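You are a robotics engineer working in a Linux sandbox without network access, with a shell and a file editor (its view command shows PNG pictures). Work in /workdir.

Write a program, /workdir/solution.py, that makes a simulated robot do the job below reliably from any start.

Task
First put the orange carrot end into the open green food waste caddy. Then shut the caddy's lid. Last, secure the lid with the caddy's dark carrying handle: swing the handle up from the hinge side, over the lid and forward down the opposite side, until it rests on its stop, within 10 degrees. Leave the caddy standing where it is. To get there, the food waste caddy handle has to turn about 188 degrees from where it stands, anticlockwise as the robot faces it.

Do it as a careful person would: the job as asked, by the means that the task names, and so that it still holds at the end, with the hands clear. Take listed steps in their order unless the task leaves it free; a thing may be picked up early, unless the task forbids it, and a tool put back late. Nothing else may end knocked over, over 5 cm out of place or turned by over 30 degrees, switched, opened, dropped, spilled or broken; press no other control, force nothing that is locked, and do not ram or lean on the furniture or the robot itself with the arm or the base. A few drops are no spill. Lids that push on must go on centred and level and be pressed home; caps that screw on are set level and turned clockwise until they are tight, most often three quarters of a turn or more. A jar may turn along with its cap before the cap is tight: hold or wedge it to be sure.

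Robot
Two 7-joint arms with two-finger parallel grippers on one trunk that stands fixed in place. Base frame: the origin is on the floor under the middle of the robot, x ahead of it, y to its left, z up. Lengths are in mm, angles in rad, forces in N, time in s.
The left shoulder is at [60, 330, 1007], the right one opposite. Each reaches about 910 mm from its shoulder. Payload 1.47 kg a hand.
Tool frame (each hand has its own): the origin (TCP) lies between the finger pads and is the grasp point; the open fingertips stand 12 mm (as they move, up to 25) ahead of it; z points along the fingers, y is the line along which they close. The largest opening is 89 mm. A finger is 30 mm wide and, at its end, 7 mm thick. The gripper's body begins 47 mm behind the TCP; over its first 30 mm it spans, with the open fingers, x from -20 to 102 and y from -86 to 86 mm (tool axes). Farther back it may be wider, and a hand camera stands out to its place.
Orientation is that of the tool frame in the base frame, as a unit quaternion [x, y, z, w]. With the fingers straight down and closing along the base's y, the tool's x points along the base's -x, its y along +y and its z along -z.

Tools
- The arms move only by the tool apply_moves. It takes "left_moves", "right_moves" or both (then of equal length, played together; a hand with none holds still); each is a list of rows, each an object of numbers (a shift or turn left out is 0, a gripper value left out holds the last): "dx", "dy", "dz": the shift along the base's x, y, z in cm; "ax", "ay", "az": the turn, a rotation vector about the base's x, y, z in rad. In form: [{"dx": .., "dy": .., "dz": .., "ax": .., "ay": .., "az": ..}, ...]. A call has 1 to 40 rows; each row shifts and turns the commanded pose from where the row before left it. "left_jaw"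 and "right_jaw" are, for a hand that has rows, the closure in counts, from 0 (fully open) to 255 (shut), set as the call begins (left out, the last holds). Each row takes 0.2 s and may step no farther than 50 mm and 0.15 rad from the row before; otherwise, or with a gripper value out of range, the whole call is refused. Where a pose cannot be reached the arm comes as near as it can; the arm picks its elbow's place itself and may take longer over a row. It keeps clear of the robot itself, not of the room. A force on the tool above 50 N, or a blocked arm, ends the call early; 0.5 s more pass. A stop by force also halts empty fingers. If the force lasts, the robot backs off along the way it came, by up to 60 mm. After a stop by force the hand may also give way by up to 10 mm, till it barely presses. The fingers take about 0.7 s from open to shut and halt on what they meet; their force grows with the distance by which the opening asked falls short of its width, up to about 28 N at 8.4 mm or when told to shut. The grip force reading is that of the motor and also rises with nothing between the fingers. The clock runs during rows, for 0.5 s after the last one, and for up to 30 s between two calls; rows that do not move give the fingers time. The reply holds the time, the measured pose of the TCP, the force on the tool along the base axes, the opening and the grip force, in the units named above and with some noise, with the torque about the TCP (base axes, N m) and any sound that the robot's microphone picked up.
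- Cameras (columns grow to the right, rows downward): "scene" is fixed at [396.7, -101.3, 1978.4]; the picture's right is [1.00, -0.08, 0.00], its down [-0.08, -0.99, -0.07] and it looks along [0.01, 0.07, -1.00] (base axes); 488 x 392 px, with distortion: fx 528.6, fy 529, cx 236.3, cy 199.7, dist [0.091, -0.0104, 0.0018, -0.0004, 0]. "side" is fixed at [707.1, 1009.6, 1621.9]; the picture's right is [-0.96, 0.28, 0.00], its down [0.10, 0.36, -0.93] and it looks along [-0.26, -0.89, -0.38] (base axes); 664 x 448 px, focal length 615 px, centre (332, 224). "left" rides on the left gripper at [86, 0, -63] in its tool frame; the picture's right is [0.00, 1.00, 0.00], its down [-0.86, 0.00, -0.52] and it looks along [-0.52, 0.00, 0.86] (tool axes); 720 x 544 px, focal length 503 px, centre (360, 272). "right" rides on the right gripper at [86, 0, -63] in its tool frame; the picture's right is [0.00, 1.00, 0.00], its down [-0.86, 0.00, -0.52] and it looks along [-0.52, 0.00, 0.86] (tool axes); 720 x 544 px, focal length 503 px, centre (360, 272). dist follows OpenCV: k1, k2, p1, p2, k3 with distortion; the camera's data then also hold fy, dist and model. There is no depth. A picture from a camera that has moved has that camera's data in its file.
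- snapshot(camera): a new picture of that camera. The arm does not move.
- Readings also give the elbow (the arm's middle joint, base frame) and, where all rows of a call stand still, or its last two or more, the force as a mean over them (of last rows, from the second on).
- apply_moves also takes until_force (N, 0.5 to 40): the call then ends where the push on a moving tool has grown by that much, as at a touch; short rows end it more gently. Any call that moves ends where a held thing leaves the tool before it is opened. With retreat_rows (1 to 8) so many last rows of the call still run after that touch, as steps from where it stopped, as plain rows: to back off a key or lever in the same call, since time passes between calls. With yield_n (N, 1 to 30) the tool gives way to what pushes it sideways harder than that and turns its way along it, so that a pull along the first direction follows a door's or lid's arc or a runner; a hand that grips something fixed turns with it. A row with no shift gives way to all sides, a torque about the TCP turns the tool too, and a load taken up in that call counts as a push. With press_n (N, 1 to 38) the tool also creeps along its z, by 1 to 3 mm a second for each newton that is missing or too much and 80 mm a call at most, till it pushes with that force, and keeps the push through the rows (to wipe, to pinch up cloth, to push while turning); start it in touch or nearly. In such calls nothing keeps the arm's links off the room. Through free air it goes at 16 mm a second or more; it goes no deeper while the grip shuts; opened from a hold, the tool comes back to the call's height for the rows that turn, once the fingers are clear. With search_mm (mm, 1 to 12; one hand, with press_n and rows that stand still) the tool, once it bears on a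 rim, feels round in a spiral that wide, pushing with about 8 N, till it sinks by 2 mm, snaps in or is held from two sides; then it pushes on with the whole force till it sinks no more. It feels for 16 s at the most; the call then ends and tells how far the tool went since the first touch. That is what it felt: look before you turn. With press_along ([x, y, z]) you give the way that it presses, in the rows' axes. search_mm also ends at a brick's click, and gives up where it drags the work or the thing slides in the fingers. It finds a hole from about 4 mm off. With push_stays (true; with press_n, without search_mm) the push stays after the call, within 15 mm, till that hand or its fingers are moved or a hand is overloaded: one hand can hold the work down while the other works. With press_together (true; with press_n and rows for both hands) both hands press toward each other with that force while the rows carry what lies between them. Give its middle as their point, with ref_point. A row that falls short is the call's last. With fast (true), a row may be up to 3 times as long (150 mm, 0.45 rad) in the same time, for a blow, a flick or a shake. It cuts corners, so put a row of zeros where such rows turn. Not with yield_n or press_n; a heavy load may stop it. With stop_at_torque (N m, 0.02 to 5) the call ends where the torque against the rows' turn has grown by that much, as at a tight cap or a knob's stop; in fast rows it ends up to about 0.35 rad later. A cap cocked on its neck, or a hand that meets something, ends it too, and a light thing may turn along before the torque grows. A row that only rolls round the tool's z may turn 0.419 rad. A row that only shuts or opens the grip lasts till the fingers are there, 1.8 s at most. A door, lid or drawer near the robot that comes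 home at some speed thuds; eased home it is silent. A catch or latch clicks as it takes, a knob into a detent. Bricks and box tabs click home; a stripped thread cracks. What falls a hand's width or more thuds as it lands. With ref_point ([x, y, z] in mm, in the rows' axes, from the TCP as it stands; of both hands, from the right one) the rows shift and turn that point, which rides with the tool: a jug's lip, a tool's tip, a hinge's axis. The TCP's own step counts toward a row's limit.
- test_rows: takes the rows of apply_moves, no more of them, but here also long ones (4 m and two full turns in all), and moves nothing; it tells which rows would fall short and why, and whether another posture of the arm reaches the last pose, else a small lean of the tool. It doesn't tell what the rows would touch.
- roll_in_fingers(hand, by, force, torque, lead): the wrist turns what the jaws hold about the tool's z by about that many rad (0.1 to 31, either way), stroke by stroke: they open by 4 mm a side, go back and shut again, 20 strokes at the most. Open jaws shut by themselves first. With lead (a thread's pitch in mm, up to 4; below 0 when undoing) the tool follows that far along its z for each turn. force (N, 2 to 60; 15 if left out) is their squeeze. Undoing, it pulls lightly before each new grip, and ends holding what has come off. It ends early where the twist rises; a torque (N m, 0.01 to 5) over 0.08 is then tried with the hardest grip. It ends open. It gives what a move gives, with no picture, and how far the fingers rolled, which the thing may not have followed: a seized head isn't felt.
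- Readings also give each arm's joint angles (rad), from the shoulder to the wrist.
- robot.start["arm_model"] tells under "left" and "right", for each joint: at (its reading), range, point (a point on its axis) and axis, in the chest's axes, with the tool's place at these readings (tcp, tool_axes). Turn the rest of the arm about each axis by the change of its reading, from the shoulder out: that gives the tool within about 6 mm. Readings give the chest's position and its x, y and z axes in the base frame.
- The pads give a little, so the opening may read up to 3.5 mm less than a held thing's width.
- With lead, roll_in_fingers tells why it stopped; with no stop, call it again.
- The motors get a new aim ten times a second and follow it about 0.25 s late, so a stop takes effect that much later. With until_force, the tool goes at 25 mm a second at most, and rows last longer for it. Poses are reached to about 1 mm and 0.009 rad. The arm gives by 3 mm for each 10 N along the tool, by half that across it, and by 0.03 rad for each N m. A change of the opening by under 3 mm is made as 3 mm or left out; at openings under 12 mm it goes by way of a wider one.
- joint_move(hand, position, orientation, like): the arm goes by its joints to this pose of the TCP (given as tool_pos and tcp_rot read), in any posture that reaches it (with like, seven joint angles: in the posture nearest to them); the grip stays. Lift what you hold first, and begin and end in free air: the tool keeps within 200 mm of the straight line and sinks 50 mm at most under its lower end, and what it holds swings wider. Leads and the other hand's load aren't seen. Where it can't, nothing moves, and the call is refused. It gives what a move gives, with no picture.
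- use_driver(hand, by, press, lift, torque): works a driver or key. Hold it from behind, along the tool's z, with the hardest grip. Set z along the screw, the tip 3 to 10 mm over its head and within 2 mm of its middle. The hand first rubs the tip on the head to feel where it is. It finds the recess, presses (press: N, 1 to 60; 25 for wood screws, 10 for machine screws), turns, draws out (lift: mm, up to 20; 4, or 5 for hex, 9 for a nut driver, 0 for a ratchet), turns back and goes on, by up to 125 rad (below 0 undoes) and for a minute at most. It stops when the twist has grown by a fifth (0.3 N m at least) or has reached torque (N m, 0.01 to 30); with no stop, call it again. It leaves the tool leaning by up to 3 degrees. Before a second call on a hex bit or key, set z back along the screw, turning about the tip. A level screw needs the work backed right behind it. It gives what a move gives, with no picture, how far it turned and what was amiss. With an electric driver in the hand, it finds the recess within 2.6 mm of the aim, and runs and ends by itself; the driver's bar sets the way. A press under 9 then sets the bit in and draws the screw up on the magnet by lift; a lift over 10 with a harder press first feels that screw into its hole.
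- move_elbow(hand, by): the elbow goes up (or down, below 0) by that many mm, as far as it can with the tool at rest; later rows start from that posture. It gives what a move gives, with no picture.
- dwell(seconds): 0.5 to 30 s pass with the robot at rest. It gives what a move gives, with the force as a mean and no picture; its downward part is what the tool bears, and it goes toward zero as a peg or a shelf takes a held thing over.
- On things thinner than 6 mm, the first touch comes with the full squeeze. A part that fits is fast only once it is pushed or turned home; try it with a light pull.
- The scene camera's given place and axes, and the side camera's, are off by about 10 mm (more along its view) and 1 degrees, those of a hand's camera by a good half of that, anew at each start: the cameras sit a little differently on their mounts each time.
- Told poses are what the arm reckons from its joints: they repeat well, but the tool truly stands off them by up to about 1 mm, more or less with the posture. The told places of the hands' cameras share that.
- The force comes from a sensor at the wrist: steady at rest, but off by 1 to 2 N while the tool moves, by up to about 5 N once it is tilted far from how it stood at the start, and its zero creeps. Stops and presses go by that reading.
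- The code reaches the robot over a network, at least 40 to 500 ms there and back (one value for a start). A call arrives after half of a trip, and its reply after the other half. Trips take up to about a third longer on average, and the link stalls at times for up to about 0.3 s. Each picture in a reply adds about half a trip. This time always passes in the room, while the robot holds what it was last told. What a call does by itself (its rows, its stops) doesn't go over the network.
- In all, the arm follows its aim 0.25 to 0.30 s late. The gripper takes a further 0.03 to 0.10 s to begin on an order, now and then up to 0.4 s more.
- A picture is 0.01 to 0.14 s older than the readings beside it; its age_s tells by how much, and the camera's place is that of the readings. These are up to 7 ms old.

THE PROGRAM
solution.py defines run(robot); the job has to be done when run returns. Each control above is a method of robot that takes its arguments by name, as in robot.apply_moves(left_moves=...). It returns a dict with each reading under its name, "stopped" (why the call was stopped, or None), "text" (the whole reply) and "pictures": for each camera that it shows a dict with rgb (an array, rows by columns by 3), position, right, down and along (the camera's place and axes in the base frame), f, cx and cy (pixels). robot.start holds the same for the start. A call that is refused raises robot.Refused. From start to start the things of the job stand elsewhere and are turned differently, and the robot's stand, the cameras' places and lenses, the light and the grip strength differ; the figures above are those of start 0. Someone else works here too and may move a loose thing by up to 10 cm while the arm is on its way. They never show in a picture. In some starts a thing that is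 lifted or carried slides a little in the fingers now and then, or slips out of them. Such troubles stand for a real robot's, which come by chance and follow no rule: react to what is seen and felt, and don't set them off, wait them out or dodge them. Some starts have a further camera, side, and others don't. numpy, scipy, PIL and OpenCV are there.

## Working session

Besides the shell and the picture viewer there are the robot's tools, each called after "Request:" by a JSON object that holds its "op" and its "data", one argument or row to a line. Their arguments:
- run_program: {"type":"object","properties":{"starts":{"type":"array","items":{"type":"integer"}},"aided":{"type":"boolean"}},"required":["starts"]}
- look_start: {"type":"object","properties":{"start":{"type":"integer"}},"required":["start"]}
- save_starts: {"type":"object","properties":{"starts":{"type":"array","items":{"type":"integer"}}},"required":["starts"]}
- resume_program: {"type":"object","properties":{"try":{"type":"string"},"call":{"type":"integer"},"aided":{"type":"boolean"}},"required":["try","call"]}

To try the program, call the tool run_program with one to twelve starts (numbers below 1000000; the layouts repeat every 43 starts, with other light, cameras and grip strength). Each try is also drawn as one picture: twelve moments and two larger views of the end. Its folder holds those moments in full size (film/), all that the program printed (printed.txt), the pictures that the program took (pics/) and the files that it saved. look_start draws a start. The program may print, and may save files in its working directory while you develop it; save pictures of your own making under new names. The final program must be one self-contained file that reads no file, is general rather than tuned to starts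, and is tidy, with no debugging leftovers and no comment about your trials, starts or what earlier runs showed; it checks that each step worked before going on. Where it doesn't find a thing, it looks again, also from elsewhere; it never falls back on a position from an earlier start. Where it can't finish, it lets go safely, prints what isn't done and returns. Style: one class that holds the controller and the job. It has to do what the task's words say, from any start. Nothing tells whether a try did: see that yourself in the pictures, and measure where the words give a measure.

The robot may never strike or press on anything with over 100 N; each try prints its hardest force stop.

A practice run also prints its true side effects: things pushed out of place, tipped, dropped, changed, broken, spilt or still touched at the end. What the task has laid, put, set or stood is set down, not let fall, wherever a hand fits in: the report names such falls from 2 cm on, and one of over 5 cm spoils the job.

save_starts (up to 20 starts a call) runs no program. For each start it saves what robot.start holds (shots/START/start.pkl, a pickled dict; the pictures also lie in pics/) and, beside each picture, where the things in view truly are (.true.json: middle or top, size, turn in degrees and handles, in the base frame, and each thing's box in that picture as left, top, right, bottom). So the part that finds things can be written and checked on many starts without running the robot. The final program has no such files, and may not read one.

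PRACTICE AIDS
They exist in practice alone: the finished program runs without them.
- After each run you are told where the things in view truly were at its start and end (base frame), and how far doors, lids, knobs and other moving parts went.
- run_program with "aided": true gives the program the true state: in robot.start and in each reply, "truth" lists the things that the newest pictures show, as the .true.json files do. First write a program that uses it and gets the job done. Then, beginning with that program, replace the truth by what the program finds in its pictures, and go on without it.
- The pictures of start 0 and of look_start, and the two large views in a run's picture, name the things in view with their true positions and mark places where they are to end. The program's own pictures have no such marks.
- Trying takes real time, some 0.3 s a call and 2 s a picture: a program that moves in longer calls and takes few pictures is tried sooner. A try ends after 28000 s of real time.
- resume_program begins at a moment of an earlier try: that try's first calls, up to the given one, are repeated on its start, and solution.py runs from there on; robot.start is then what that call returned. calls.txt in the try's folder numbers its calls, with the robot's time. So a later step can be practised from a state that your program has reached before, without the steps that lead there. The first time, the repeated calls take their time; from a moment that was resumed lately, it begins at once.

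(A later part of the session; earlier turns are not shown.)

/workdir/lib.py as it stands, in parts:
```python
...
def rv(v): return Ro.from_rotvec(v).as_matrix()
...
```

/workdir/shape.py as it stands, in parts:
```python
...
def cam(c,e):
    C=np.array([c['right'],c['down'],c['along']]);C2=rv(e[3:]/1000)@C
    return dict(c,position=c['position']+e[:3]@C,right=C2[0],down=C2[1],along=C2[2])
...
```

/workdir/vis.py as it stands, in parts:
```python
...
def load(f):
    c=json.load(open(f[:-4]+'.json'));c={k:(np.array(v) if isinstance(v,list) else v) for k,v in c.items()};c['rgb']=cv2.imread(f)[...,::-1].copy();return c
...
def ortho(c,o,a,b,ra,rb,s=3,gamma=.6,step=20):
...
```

View /workdir/view/z.png

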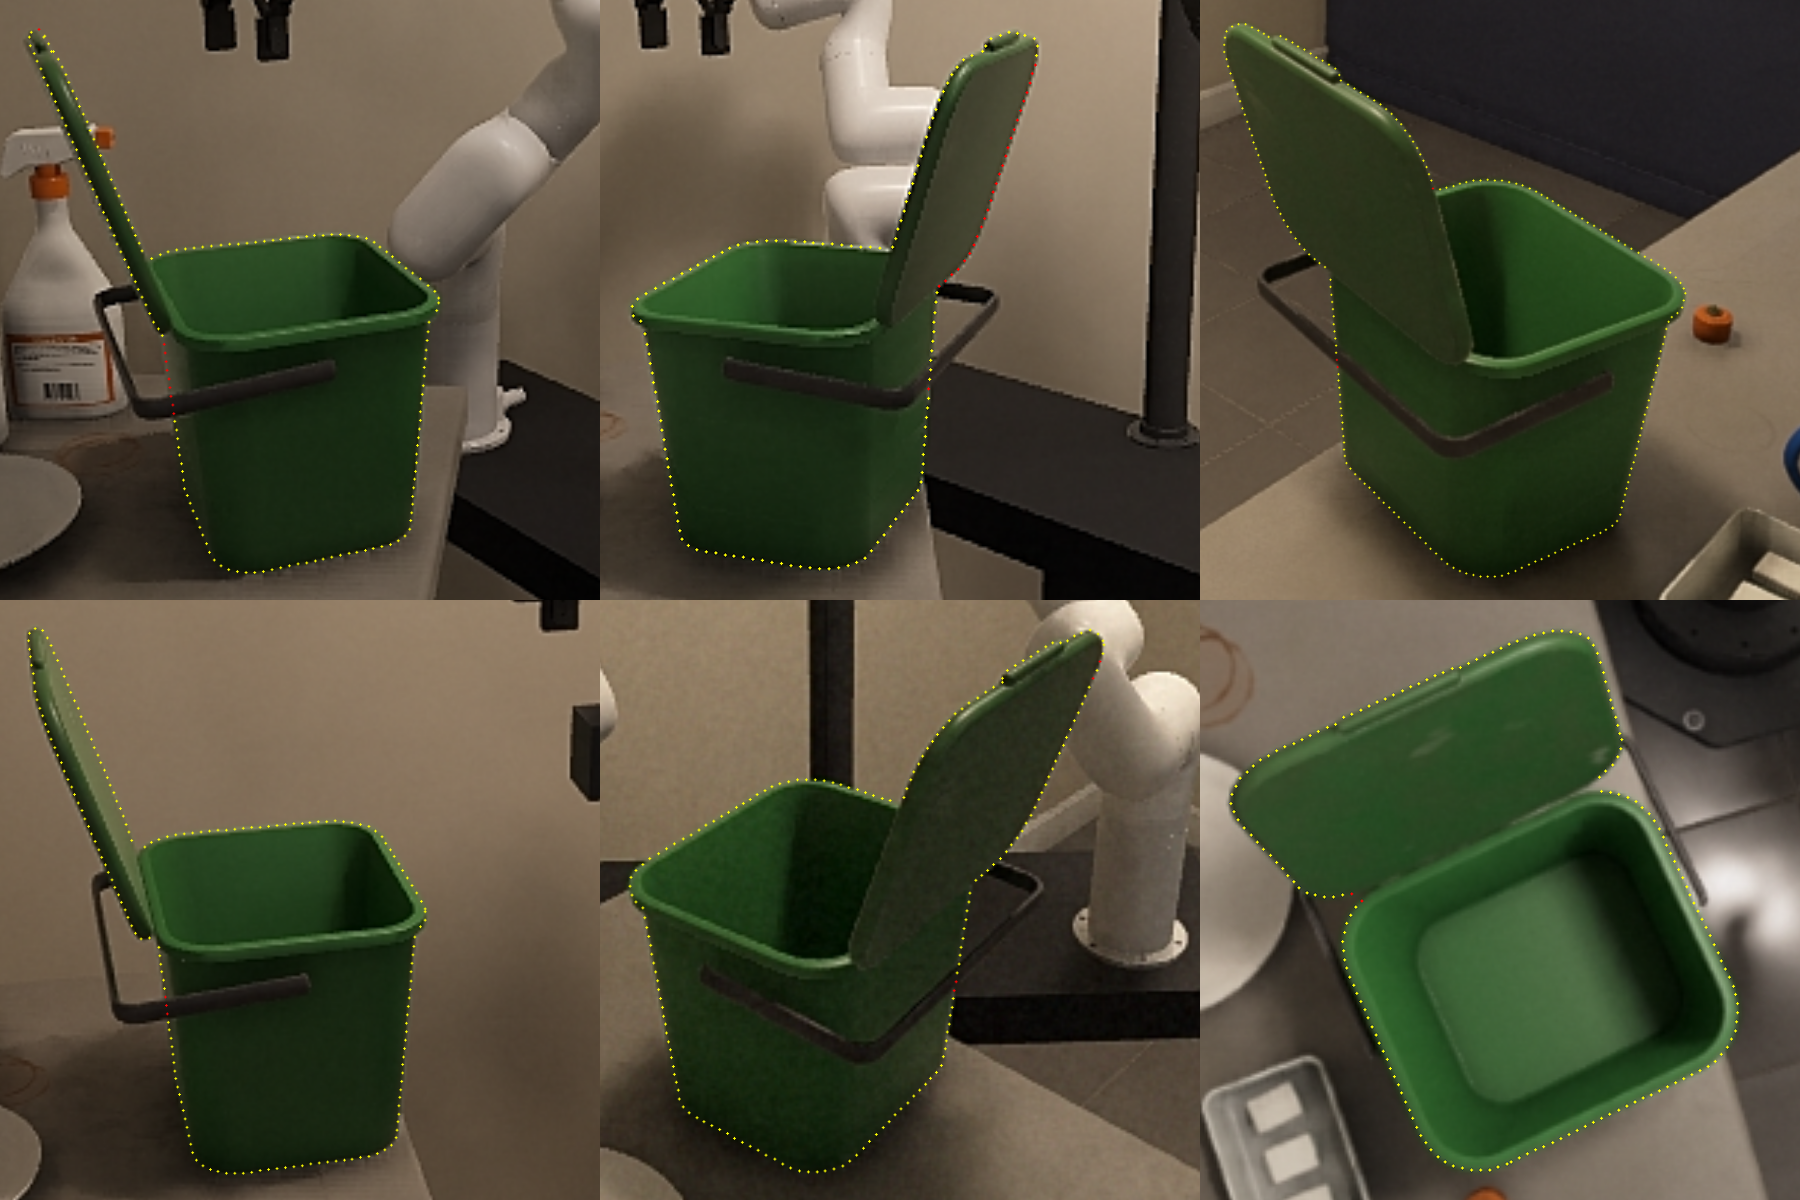

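```bash
cd /workdir
sed -i 's/^    ims=\[\]$/    pickle.dump([(v[4],v[5],v[1],v[2]) for v in V],open("camerr.pkl","wb"));ims=[]/' shape.py; python3 shape.py >/dev/null; cat > m2.py <<'E'
from shape import *;from mont import mont
V=pickle.load(open('camerr.pkl','rb'));ims=[]
for s,k in[(7,'scene'),(19,'scene'),(8,'side')]:
    _,_,ps,e=[v for v in V if v[:2]==(s,k)][0];c=cam(pickle.load(open(f'shots/{s}/start.pkl','rb'))['pictures'][k],e);C=rv([0,0,ps[3]/1000])
    if k=='scene':ims.append(ortho(c,ps[:3]+[0,0,160 if s==7 else 186],C@rv([0,-.07*(s==7),0])[:,0],C[:,1],(-150,110),(-130,130),2.4,.6,10))
    else:
        sg=np.sign((c['position']-ps[:3])@C[:,1]);ims.append(ortho(c,ps[:3]+C[:,1]*sg*116,C[:,0],[0,0,1],(-150,110),(0,260),2.4,.6,10))
a=np.hstack(ims)
P=[];fs=[]
for s in range(0,30,5):
    d=pickle.load(open(f'shots/{s}/start.pkl','rb'));im=d['pictures']['left']['rgb'][...,::-1];fs.append(cv2.resize((255*(np.hstack([im[340:,0:170],im[340:,-170:]])/255.)**.6).astype(np.uint8),(624,374)))
cv2.imwrite('view/z.png',np.vstack([a,np.hstack(fs[:3]),np.hstack(fs[3:])]))
E
python3 m2.py
```

```text
(no output)
```

View /workdir/view/z.png

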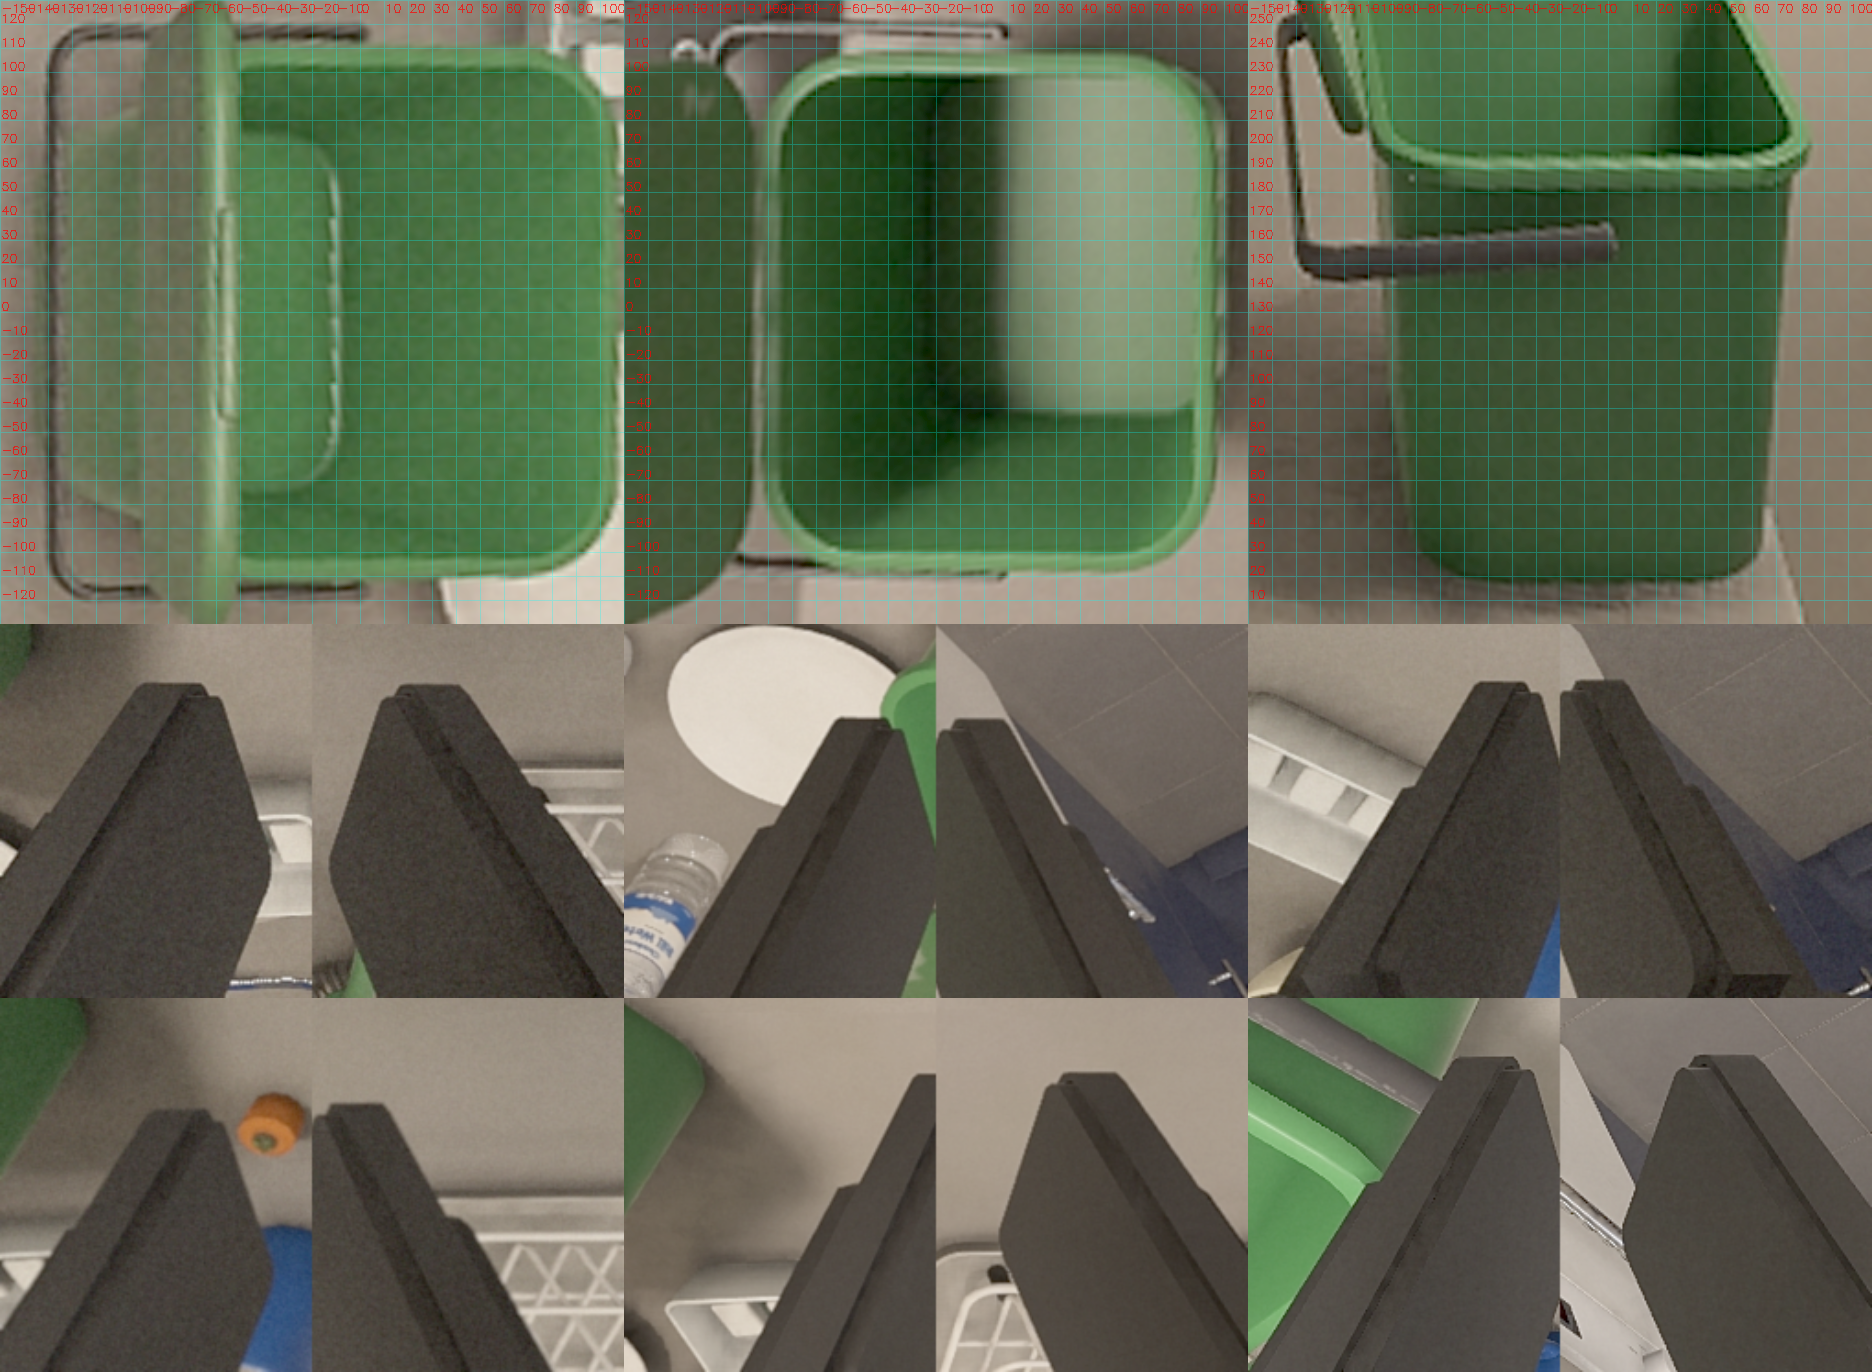

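```bash
cd /workdir; ls; cat lib.py
```

```text
__pycache__
camerr.pkl
lib.py
m2.py
mont.py
ov.py
ov2.py
pics
runs
shape.py
shots
solution.py
start0
summ.py
view
vis.py
import numpy as np, math, pickle
from scipy.spatial.transform import Rotation as Ro
np.set_printoptions(precision=3,suppress=True,linewidth=200)
def rv(v): return Ro.from_rotvec(v).as_matrix()
def lg(R): return Ro.from_matrix(R).as_rotvec()
def unit(v): v=np.asarray(v,float); return v/np.linalg.norm(v)
def frame(z,y):
    z=unit(z); y=np.asarray(y,float); y=unit(y-z*(y@z)); return np.column_stack([np.cross(y,z),y,z])
class Arm:
    def __init__(s,start,h):
        m=start['arm_model'][h]; s.at=np.array(m['at']); s.rng=np.array(m['range'])
        c=np.array(start['chest position']);
        s.P=np.array(m['point'])+c; s.A=np.array(m['axis']); s.A/=np.linalg.norm(s.A,axis=1)[:,None]
        s.tcp=np.array(m['tcp'])+c; s.R=np.array(m['tool_axes']).T
    def fk(s,q):
        R=np.eye(3);t=np.zeros(3);P=[];A=[];F=[]
        for i in range(7):
            p=R@s.P[i]+t;a=R@s.A[i];P.append(p);A.append(a)
            Q=rv(a*(q[i]-s.at[i]));R=Q@R;t=Q@(t-p)+p;F.append((R,t))
        return R@s.tcp+t,R@s.R,np.array(P),np.array(A),F
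    def jac(s,q):
        p,R,P,A,F=s.fk(q)
        return p,R,np.vstack([np.cross(A,p-P).T,A.T])
    def ik(s,p,R,q,it=60):
        q=np.array(q,float)
        for _ in range(it):
            pp,RR,J=s.jac(q);e=np.r_[(p-pp)/300,lg(R@RR.T)];J=J.copy();J[:3]/=300
            if np.linalg.norm(e)<1e-4:return q,True
            d=J.T@np.linalg.solve(J@J.T+1e-4*np.eye(6),e);d*=min(1,.3/np.abs(d).max());q=np.clip(q+d,s.rng[:,0],s.rng[:,1])
        return q,False
class H:
    def __init__(s,robot):
        s.r=robot;s.last=robot.start;s.log=[]
    def pose(s,h): return np.array(s.last[h+'_tool_pos']),Ro.from_quat(s.last[h+'_tcp_rot']).as_matrix()
    def q(s,h): return np.array(s.last[h+'_joint angles'])
    def rows(s,h,poses,mm=30,rad=.12):
        p,R=s.pose(h);rows=[]
        for p2,R2 in poses:
            d=np.array(p2)-p;w=lg(R2@R.T);n=max(1,math.ceil(max(np.linalg.norm(d)/mm,np.linalg.norm(w)/rad)))
            rows+=[dict(zip('dx dy dz ax ay az'.split(),map(float,np.r_[d/10,w]/n)))]*n;p,R=np.array(p2),R2
        return rows
    def go(s,h,poses,jaw=None,mm=30,rad=.12,still=0,say=True,**k):
        rows=s.rows(h,poses,mm,rad)+[{'dx':0.}]*still
        for i in range(0,len(rows),40):
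            a={h+'_moves':rows[i:i+40]}
            if jaw is not None:a[h+'_jaw']=jaw
            s.last=s.r.apply_moves(**a,**k);s.log.append({k:v for k,v in s.last.items() if k!='pictures'})
            if s.last['stopped']:break
        if say:s.say(h)
        return s.last
    def say(s,h,tag=''):
        L=s.last
        print(tag,h,'t',L['clock'],'p',L[h+'_tool_pos'],'F',L[h+'_ft_force'],'M',L[h+'_moment'],'w',L[h+'_grip_width'],L[h+'_finger_force'],'stop',L['stopped'],{k:v for k,v in L.items() if 'sound' in k})
    def jm(s,h,p,R,like=None):
        k={} if like is None else {'like':[float(x) for x in like]}
        s.last=s.r.joint_move(hand=h,position=[float(x) for x in p],orientation=[float(x) for x in Ro.from_matrix(R).as_quat()],**k);return s.last
def truth(rep,name):
    T=rep.get('truth')
    if isinstance(T,dict):T=T['things']
    for t in T or []:
        if t['name']==name:return t
def skew(a):
    K=np.zeros(a.shape[:-1]+(3,3));K[...,0,1]=-a[...,2];K[...,0,2]=a[...,1];K[...,1,2]=-a[...,0];return K-np.swapaxes(K,-1,-2)
def bfk(s,Q):
    N=len(Q);R=np.tile(np.eye(3),(N,1,1));t=np.zeros((N,3));P=np.empty((N,7,3));A=np.empty((N,7,3))
    for i in range(7):
        K=skew(s.A[i]);d=(Q[:,i]-s.at[i])[:,None,None]
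        L=np.eye(3)+np.sin(d)*K+(1-np.cos(d))*(K@K)
        P[:,i]=R@s.P[i]+t;A[:,i]=R@s.A[i];R=R@L;t=P[:,i]-R@s.P[i]
    return R@s.tcp+t,R@s.R,P,A
def bik(s,p,R,Q,it=50):
    Q=Q.copy()
    for _ in range(it):
        pp,RR,P,A=bfk(s,Q);e=np.c_[(p-pp)/300,lg(R@RR.transpose(0,2,1))]
        J=np.concatenate([np.cross(A,pp[:,None]-P)/300,A],2)
        d=(J@np.linalg.solve(J.transpose(0,2,1)@J+1e-4*np.eye(6),e[...,None]))[...,0]
        d*=np.minimum(1,.4/(np.abs(d).max(1,keepdims=True)+1e-9));Q=np.clip(Q+d,s.rng[:,0]+.03,s.rng[:,1]-.03)
    return Q,np.linalg.norm(e,axis=1)<2e-3
def sols(s,p,R,q0,n=100):
    rg=np.random.default_rng(0);Q=np.clip(q0+rg.normal(0,1,(n,7)),s.rng[:,0],s.rng[:,1]);Q,ok=bik(s,np.array(p,float),R,Q);Q=Q[ok]
    return Q[np.argsort(np.linalg.norm(Q-q0,axis=1))]
def view(cam,target,up):
    al=unit(np.array(target,float)-cam); dn=-np.array(up,float); dn=unit(dn-al*(dn@al)); ri=np.cross(dn,al)
    C=np.column_stack([ri,dn,al]); T=np.column_stack([[0,1,0],unit([-.857,0,-.515]),unit([-.515,0,.857])])
    R=C@T.T; return np.array(cam)-R@[86,0,-63],R
def caddy(rep):
    c=np.array(truth(rep,'food waste caddy')['centre']);l=truth(rep,'food waste caddy lid');f=c-np.array(l['pivot']);f[2]=0;f=unit(f)
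    return np.array([c[0],c[1],900.]),np.column_stack([f,np.cross([0,0,1],f),[0,0,1]])
def state(rep):
    o=[]
    for n,k in(('food waste caddy','centre'),('food waste caddy','yaw'),('food waste caddy','tilt'),('food waste caddy lid','now'),('food waste caddy handle','now')):
        t=truth(rep,n);o.append(t and t[k])
    return o
def extra(L): return [l for l in L['text'].split('\n') if not l.startswith(('left_','right_','chest','clock')) and 'joints allow' not in l]
```

```bash
cd /workdir; cat shape.py; cat vis.py; cat mont.py; cat summ.py
```

```text
from lib import *;from vis import *;import glob
SH=dict(rf=95,ra=108,rr=35,rz0=180,rz1=188,wf=90,wa=103,wr=30,bf=72,ba=85,br=25,l0=0,l1=190,la=108,lr=35,t0=0,t1=11,tab=200,taba=30,bev=2)
def ring(hx,hy,r,z,cx=0):
    t=np.linspace(0,np.pi/2,7);o=[]
    for k,(sx,sy) in enumerate([(1,1),(-1,1),(-1,-1),(1,-1)]):
        a=t+k*np.pi/2;o.append(np.c_[cx+sx*(hx-r)+r*np.cos(a),sy*(hy-r)+r*np.sin(a),np.full(7,z)])
    return np.vstack(o)
def parts(S,lid):
    b=S['bev']
    rim=np.vstack([ring(S['rf']-d,S['ra']-d,S['rr']-d,z) for d,z in((b,S['rz0']),(0,S['rz0']+b),(0,S['rz1']-b),(b,S['rz1']))])
    wall=np.vstack([ring(S['wf'],S['wa'],S['wr'],180),ring(S['bf'],S['ba'],S['br'],0)])
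    L=np.vstack([ring((S['l1']-S['l0'])/2-d,S['la']-d,S['lr']-d,z,(S['l1']+S['l0'])/2) for d,z in((b,S['t0']),(0,S['t0']+b),(0,S['t1']-b),(b,S['t1']))])
    T=np.vstack([ring(10,S['taba'],3,z,S['tab']-10) for z in(2,8)])
    R=rv([0,-lid,0]);return [rim,wall,L@R.T+[-95,0,189],T@R.T+[-95,0,189]]
def cam(c,e):
    C=np.array([c['right'],c['down'],c['along']]);C2=rv(e[3:]/1000)@C
    return dict(c,position=c['position']+e[:3]@C,right=C2[0],down=C2[1],along=C2[2])
def world(P,pose): return P@rv([0,0,pose[3]/1000]).T+pose[:3]
def outline(c,PP,step=6):
    U=[proj(c,P).astype(np.float32) for P in PP];Hs=[cv2.convexHull(u,returnPoints=False)[:,0] for u in U];off=np.cumsum([0]+[len(p) for p in PP]);o=[]
    for k,(u,h) in enumerate(zip(U,Hs)):
        a,b=h,np.roll(h,-1);ln=np.linalg.norm(u[b]-u[a],axis=1);cum=np.r_[0,np.cumsum(ln)];s=np.arange(0,cum[-1],step);i=np.searchsorted(cum,s,'right')-1;t=(s-cum[i])/ln[i]
        p=u[a[i]]+(u[b[i]]-u[a[i]])*t[:,None];d=(u[b[i]]-u[a[i]])/ln[i,None];n=np.c_[d[:,1],-d[:,0]];n*=np.sign(((p-u.mean(0))*n).sum(1))[:,None]
        keep=np.array([all(cv2.pointPolygonTest(U[j][Hs[j]],tuple(map(float,q+2*m)),True)<-1.5 for j in range(len(U)) if j!=k) for q,m in zip(p,n)])
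        o.append(np.c_[a[i]+off[k],b[i]+off[k],t,n][keep])
    return np.vstack(o)
def feats(rgb):
    f=cv2.GaussianBlur(rgb.astype(np.float32),(0,0),.7);R,G,B=f[...,0],f[...,1],f[...,2]
    e=G-.65*R-.35*B;return e,e/(R+G+B+30)
def edges(F,p,n,rng):
    s=np.arange(-rng-4,rng+4.1,.5);uv=(p[:,None]+n[:,None]*s[:,None]-.5).astype(np.float32)
    e,t=[cv2.remap(f,uv[...,0],uv[...,1],cv2.INTER_LINEAR,borderValue=np.nan) for f in F]
    g=e[:,6:-10]-e[:,10:-6];ok=(t[:,3:-13]>.04)&(t[:,14:-2]<.03)&(t[:,16:]<.03)
    sc=np.where(ok,g,0);sc=np.nan_to_num(sc);i=sc.argmax(1).clip(2,g.shape[1]-3);r=np.arange(len(p));a,b,c=g[r,i-2],g[r,i],g[r,i+2]
    with np.errstate(all='ignore'):d=s[8:-8][i]+np.clip(.5*(a-c)/(a-2*b+c),-1,1)
    return d,(sc[r,i]>3)&np.isfinite(d)
def tpose(T):
    T={t['name']:t for t in T};c=np.array(T['food waste caddy']['centre']);l=T['food waste caddy lid'];h=T['food waste caddy handle']
    f=unit((c-l['handles'][0])[:2])*1.6+unit((c-h['handles'][0])[:2])*1.3+unit((c-l['pivot'])[:2])
    return np.array([c[0],c[1],900,1000*np.arctan2(f[1],f[0])])
def tload(s):
    T=[]
    for f in glob.glob(f'/workdir/shots/{s}/pics/*.true.json'):T+=json.load(open(f))['things']
    return T
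if __name__=='__main__':
    V=[]
    for s in range(30):
        d=pickle.load(open(f'shots/{s}/start.pkl','rb'));ps=tpose(tload(s))
        for k in('scene','side'):V.append([d['pictures'][k],ps,np.zeros(6),feats(d['pictures'][k]['rgb']),s,k])
    keys=[k for k in SH if k not in('rf','ra','rz1')];S={k:float(v) for k,v in SH.items()};lid=np.radians(108)
    for it,rng in enumerate([20,14,10,6,4,4,3,3,3,3]):
        Hs=np.eye(len(keys))/25;gs=np.array([SH[k]-S[k] for k in keys])/25;rs=[];back=[]
        PP=parts(S,lid);P0=np.vstack(PP);dP=[np.vstack(parts(dict(S,**{k:S[k]+.1}),lid)) for k in keys]
        for v in V:
            c,ps,e,F=v[:4];o=outline(cam(c,e),[world(p,ps) for p in PP],4);ia,ib,t,n=o[:,0].astype(int),o[:,1].astype(int),o[:,2:3],o[:,3:]
            f=lambda P,e:proj(cam(c,e),world(P[ia]*(1-t)+P[ib]*t,ps));p=f(P0,e);d,ok=edges(F,p,n,rng);d=np.nan_to_num(d)
            Je=np.array([((f(P0,e+np.eye(6)[j]*.1)-p)*n).sum(1)/.1 for j in range(6)]).T;Js=np.array([((f(P,e)-p)*n).sum(1)/.1 for P in dP]).T
            w=ok/(1+(d/(rng/4))**2);A=Je.T@(Je*w[:,None])+np.eye(6)/200;b=Je.T@(w*d)-e/200;B=Je.T@(Js*w[:,None]);Ai=np.linalg.inv(A)
            Hs+=Js.T@(Js*w[:,None])-B.T@Ai@B;gs+=Js.T@(w*d)-B.T@Ai@b;back.append((Ai,b,B));rs+=list(d[ok])
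        ds=np.linalg.solve(Hs,gs)*(it>2)
        for k,x in zip(keys,ds):S[k]+=x
        for v,(Ai,b,B) in zip(V,back):v[2]=v[2]+Ai@(b-B@ds)
        print(it,np.median(np.abs(rs)),np.mean(rs),len(rs))
    print({k:round(float(v),1) for k,v in S.items()})
    for k in('scene','side'):E=np.array([v[2] for v in V if v[5]==k]);print(k,E.mean(0),E.std(0))
    pickle.dump([(v[4],v[5],v[1],v[2]) for v in V],open("camerr.pkl","wb"));ims=[]
    for v in [V[i] for i in(3,5,13,17,19,32)]:
        c=cam(v[0],v[2]);PP=[world(p,v[1]) for p in parts(S,lid)];o=outline(c,PP,3);P=np.vstack(PP);p=proj(c,P[o[:,0].astype(int)]*(1-o[:,2:3])+P[o[:,1].astype(int)]*o[:,2:3])
        d,ok=edges(v[3],p,o[:,3:],3);im=cv2.resize(c['rgb'][...,::-1],None,fx=3,fy=3)
        for q,k in zip(p,ok):cv2.circle(im,tuple((q*3).astype(int)),1,(0,255,255) if k else (0,0,255),-1)
        l,t=np.maximum(p.min(0)*3-30,0).astype(int);n=int((p.max(0)-p.min(0)).max()*3+60);ims.append(im[t:t+n,l:l+n])
    from mont import mont;mont(ims,3,600,'view/z.png')
import cv2,json,numpy as np
def load(f):
    c=json.load(open(f[:-4]+'.json'));c={k:(np.array(v) if isinstance(v,list) else v) for k,v in c.items()};c['rgb']=cv2.imread(f)[...,::-1].copy();return c
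def proj(c,X):
    d=np.asarray(X,float)-c['position'];z=d@c['along'];x=d@c['right']/z;y=d@c['down']/z
    if 'dist' in c:
        k1,k2,p1,p2,k3=c['dist'];r=x*x+y*y;g=1+k1*r+k2*r*r+k3*r**3
        x,y=x*g+2*p1*x*y+p2*(r+2*x*x),y*g+p1*(r+2*y*y)+2*p2*x*y
    return np.stack([c['cx']+c['f']*x,c['cy']+c.get('fy',c['f'])*y],-1)
def ortho(c,o,a,b,ra,rb,s=3,gamma=.6,step=20):
    A,B=np.meshgrid(np.arange(ra[0],ra[1],1/s),np.arange(rb[1],rb[0],-1/s))
    uv=proj(c,np.asarray(o)+A[...,None]*np.asarray(a)+B[...,None]*np.asarray(b)).astype(np.float32)-.5
    im=cv2.remap(c['rgb'][...,::-1].copy(),uv[...,0],uv[...,1],cv2.INTER_CUBIC);im=(255*(im/255.)**gamma).astype(np.uint8);ov=im.copy()
    for v in range(-600,1600,step):
        if ra[0]<=v<ra[1]:x=int((v-ra[0])*s);cv2.line(ov,(x,0),(x,9999),(255,255,0),1);cv2.putText(im,str(v),(x+1,12),0,.4,(0,0,255),1)
        if rb[0]<v<=rb[1]:y=int((rb[1]-v)*s);cv2.line(ov,(0,y),(9999,y),(255,255,0),1);cv2.putText(im,str(v),(1,y-2),0,.4,(0,0,255),1)
    return cv2.addWeighted(im,.7,ov,.3,0)
import sys,cv2,numpy as np
def mont(files,cols,w,out,labels=None):
    ims=[]
    for i,f in enumerate(files):
        im=cv2.imread(f) if isinstance(f,str) else f
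        if im is None: im=np.zeros((100,100,3),np.uint8)
        h=int(im.shape[0]*w/im.shape[1]); im=cv2.resize(im,(w,h),interpolation=cv2.INTER_AREA if w<im.shape[1] else cv2.INTER_CUBIC)
        if labels: cv2.putText(im,str(labels[i]),(5,18),0,0.6,(0,255,255),2)
        ims.append(im)
    H=max(i.shape[0] for i in ims)
    ims=[np.pad(i,((0,H-i.shape[0]),(0,0),(0,0))) for i in ims]
    while len(ims)%cols: ims.append(np.zeros_like(ims[0]))
    cv2.imwrite(out,np.vstack([np.hstack(ims[i:i+cols]) for i in range(0,len(ims),cols)]))
if __name__=='__main__':
    mont(sys.argv[4:],int(sys.argv[2]),int(sys.argv[3]),sys.argv[1],[f[-22:] for f in sys.argv[4:]])
import json,glob,pickle,os,numpy as np
for s in sorted(int(x) for x in os.listdir('shots')):
    T={}
    for f in glob.glob(f'shots/{s}/pics/*.true.json'):
        for t in json.load(open(f))['things']: T[t['name']]=t
    d=pickle.load(open(f'shots/{s}/start.pkl','rb'))
    c=T.get('carrot end');b=T['food waste caddy'];l=T['food waste caddy lid'];h=T['food waste caddy handle']
    print(s,list(d['pictures']),'chest',d['chest position'],'L',d['left_tool_pos'])
    print('   carrot',c and (c['centre'],c['size'],c['tilt']),'caddy',b['centre'],b['size'],b['yaw'],b['foot_top_z'])
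    print('   lid',l['pivot'],l['axis'],l['now'],l['shut_open'],l['handles'],'H',h['pivot'],h['now'],h['shut_open'],h['handles'],[k for k in T if 'caddy' not in k and 'carrot' not in k])
```

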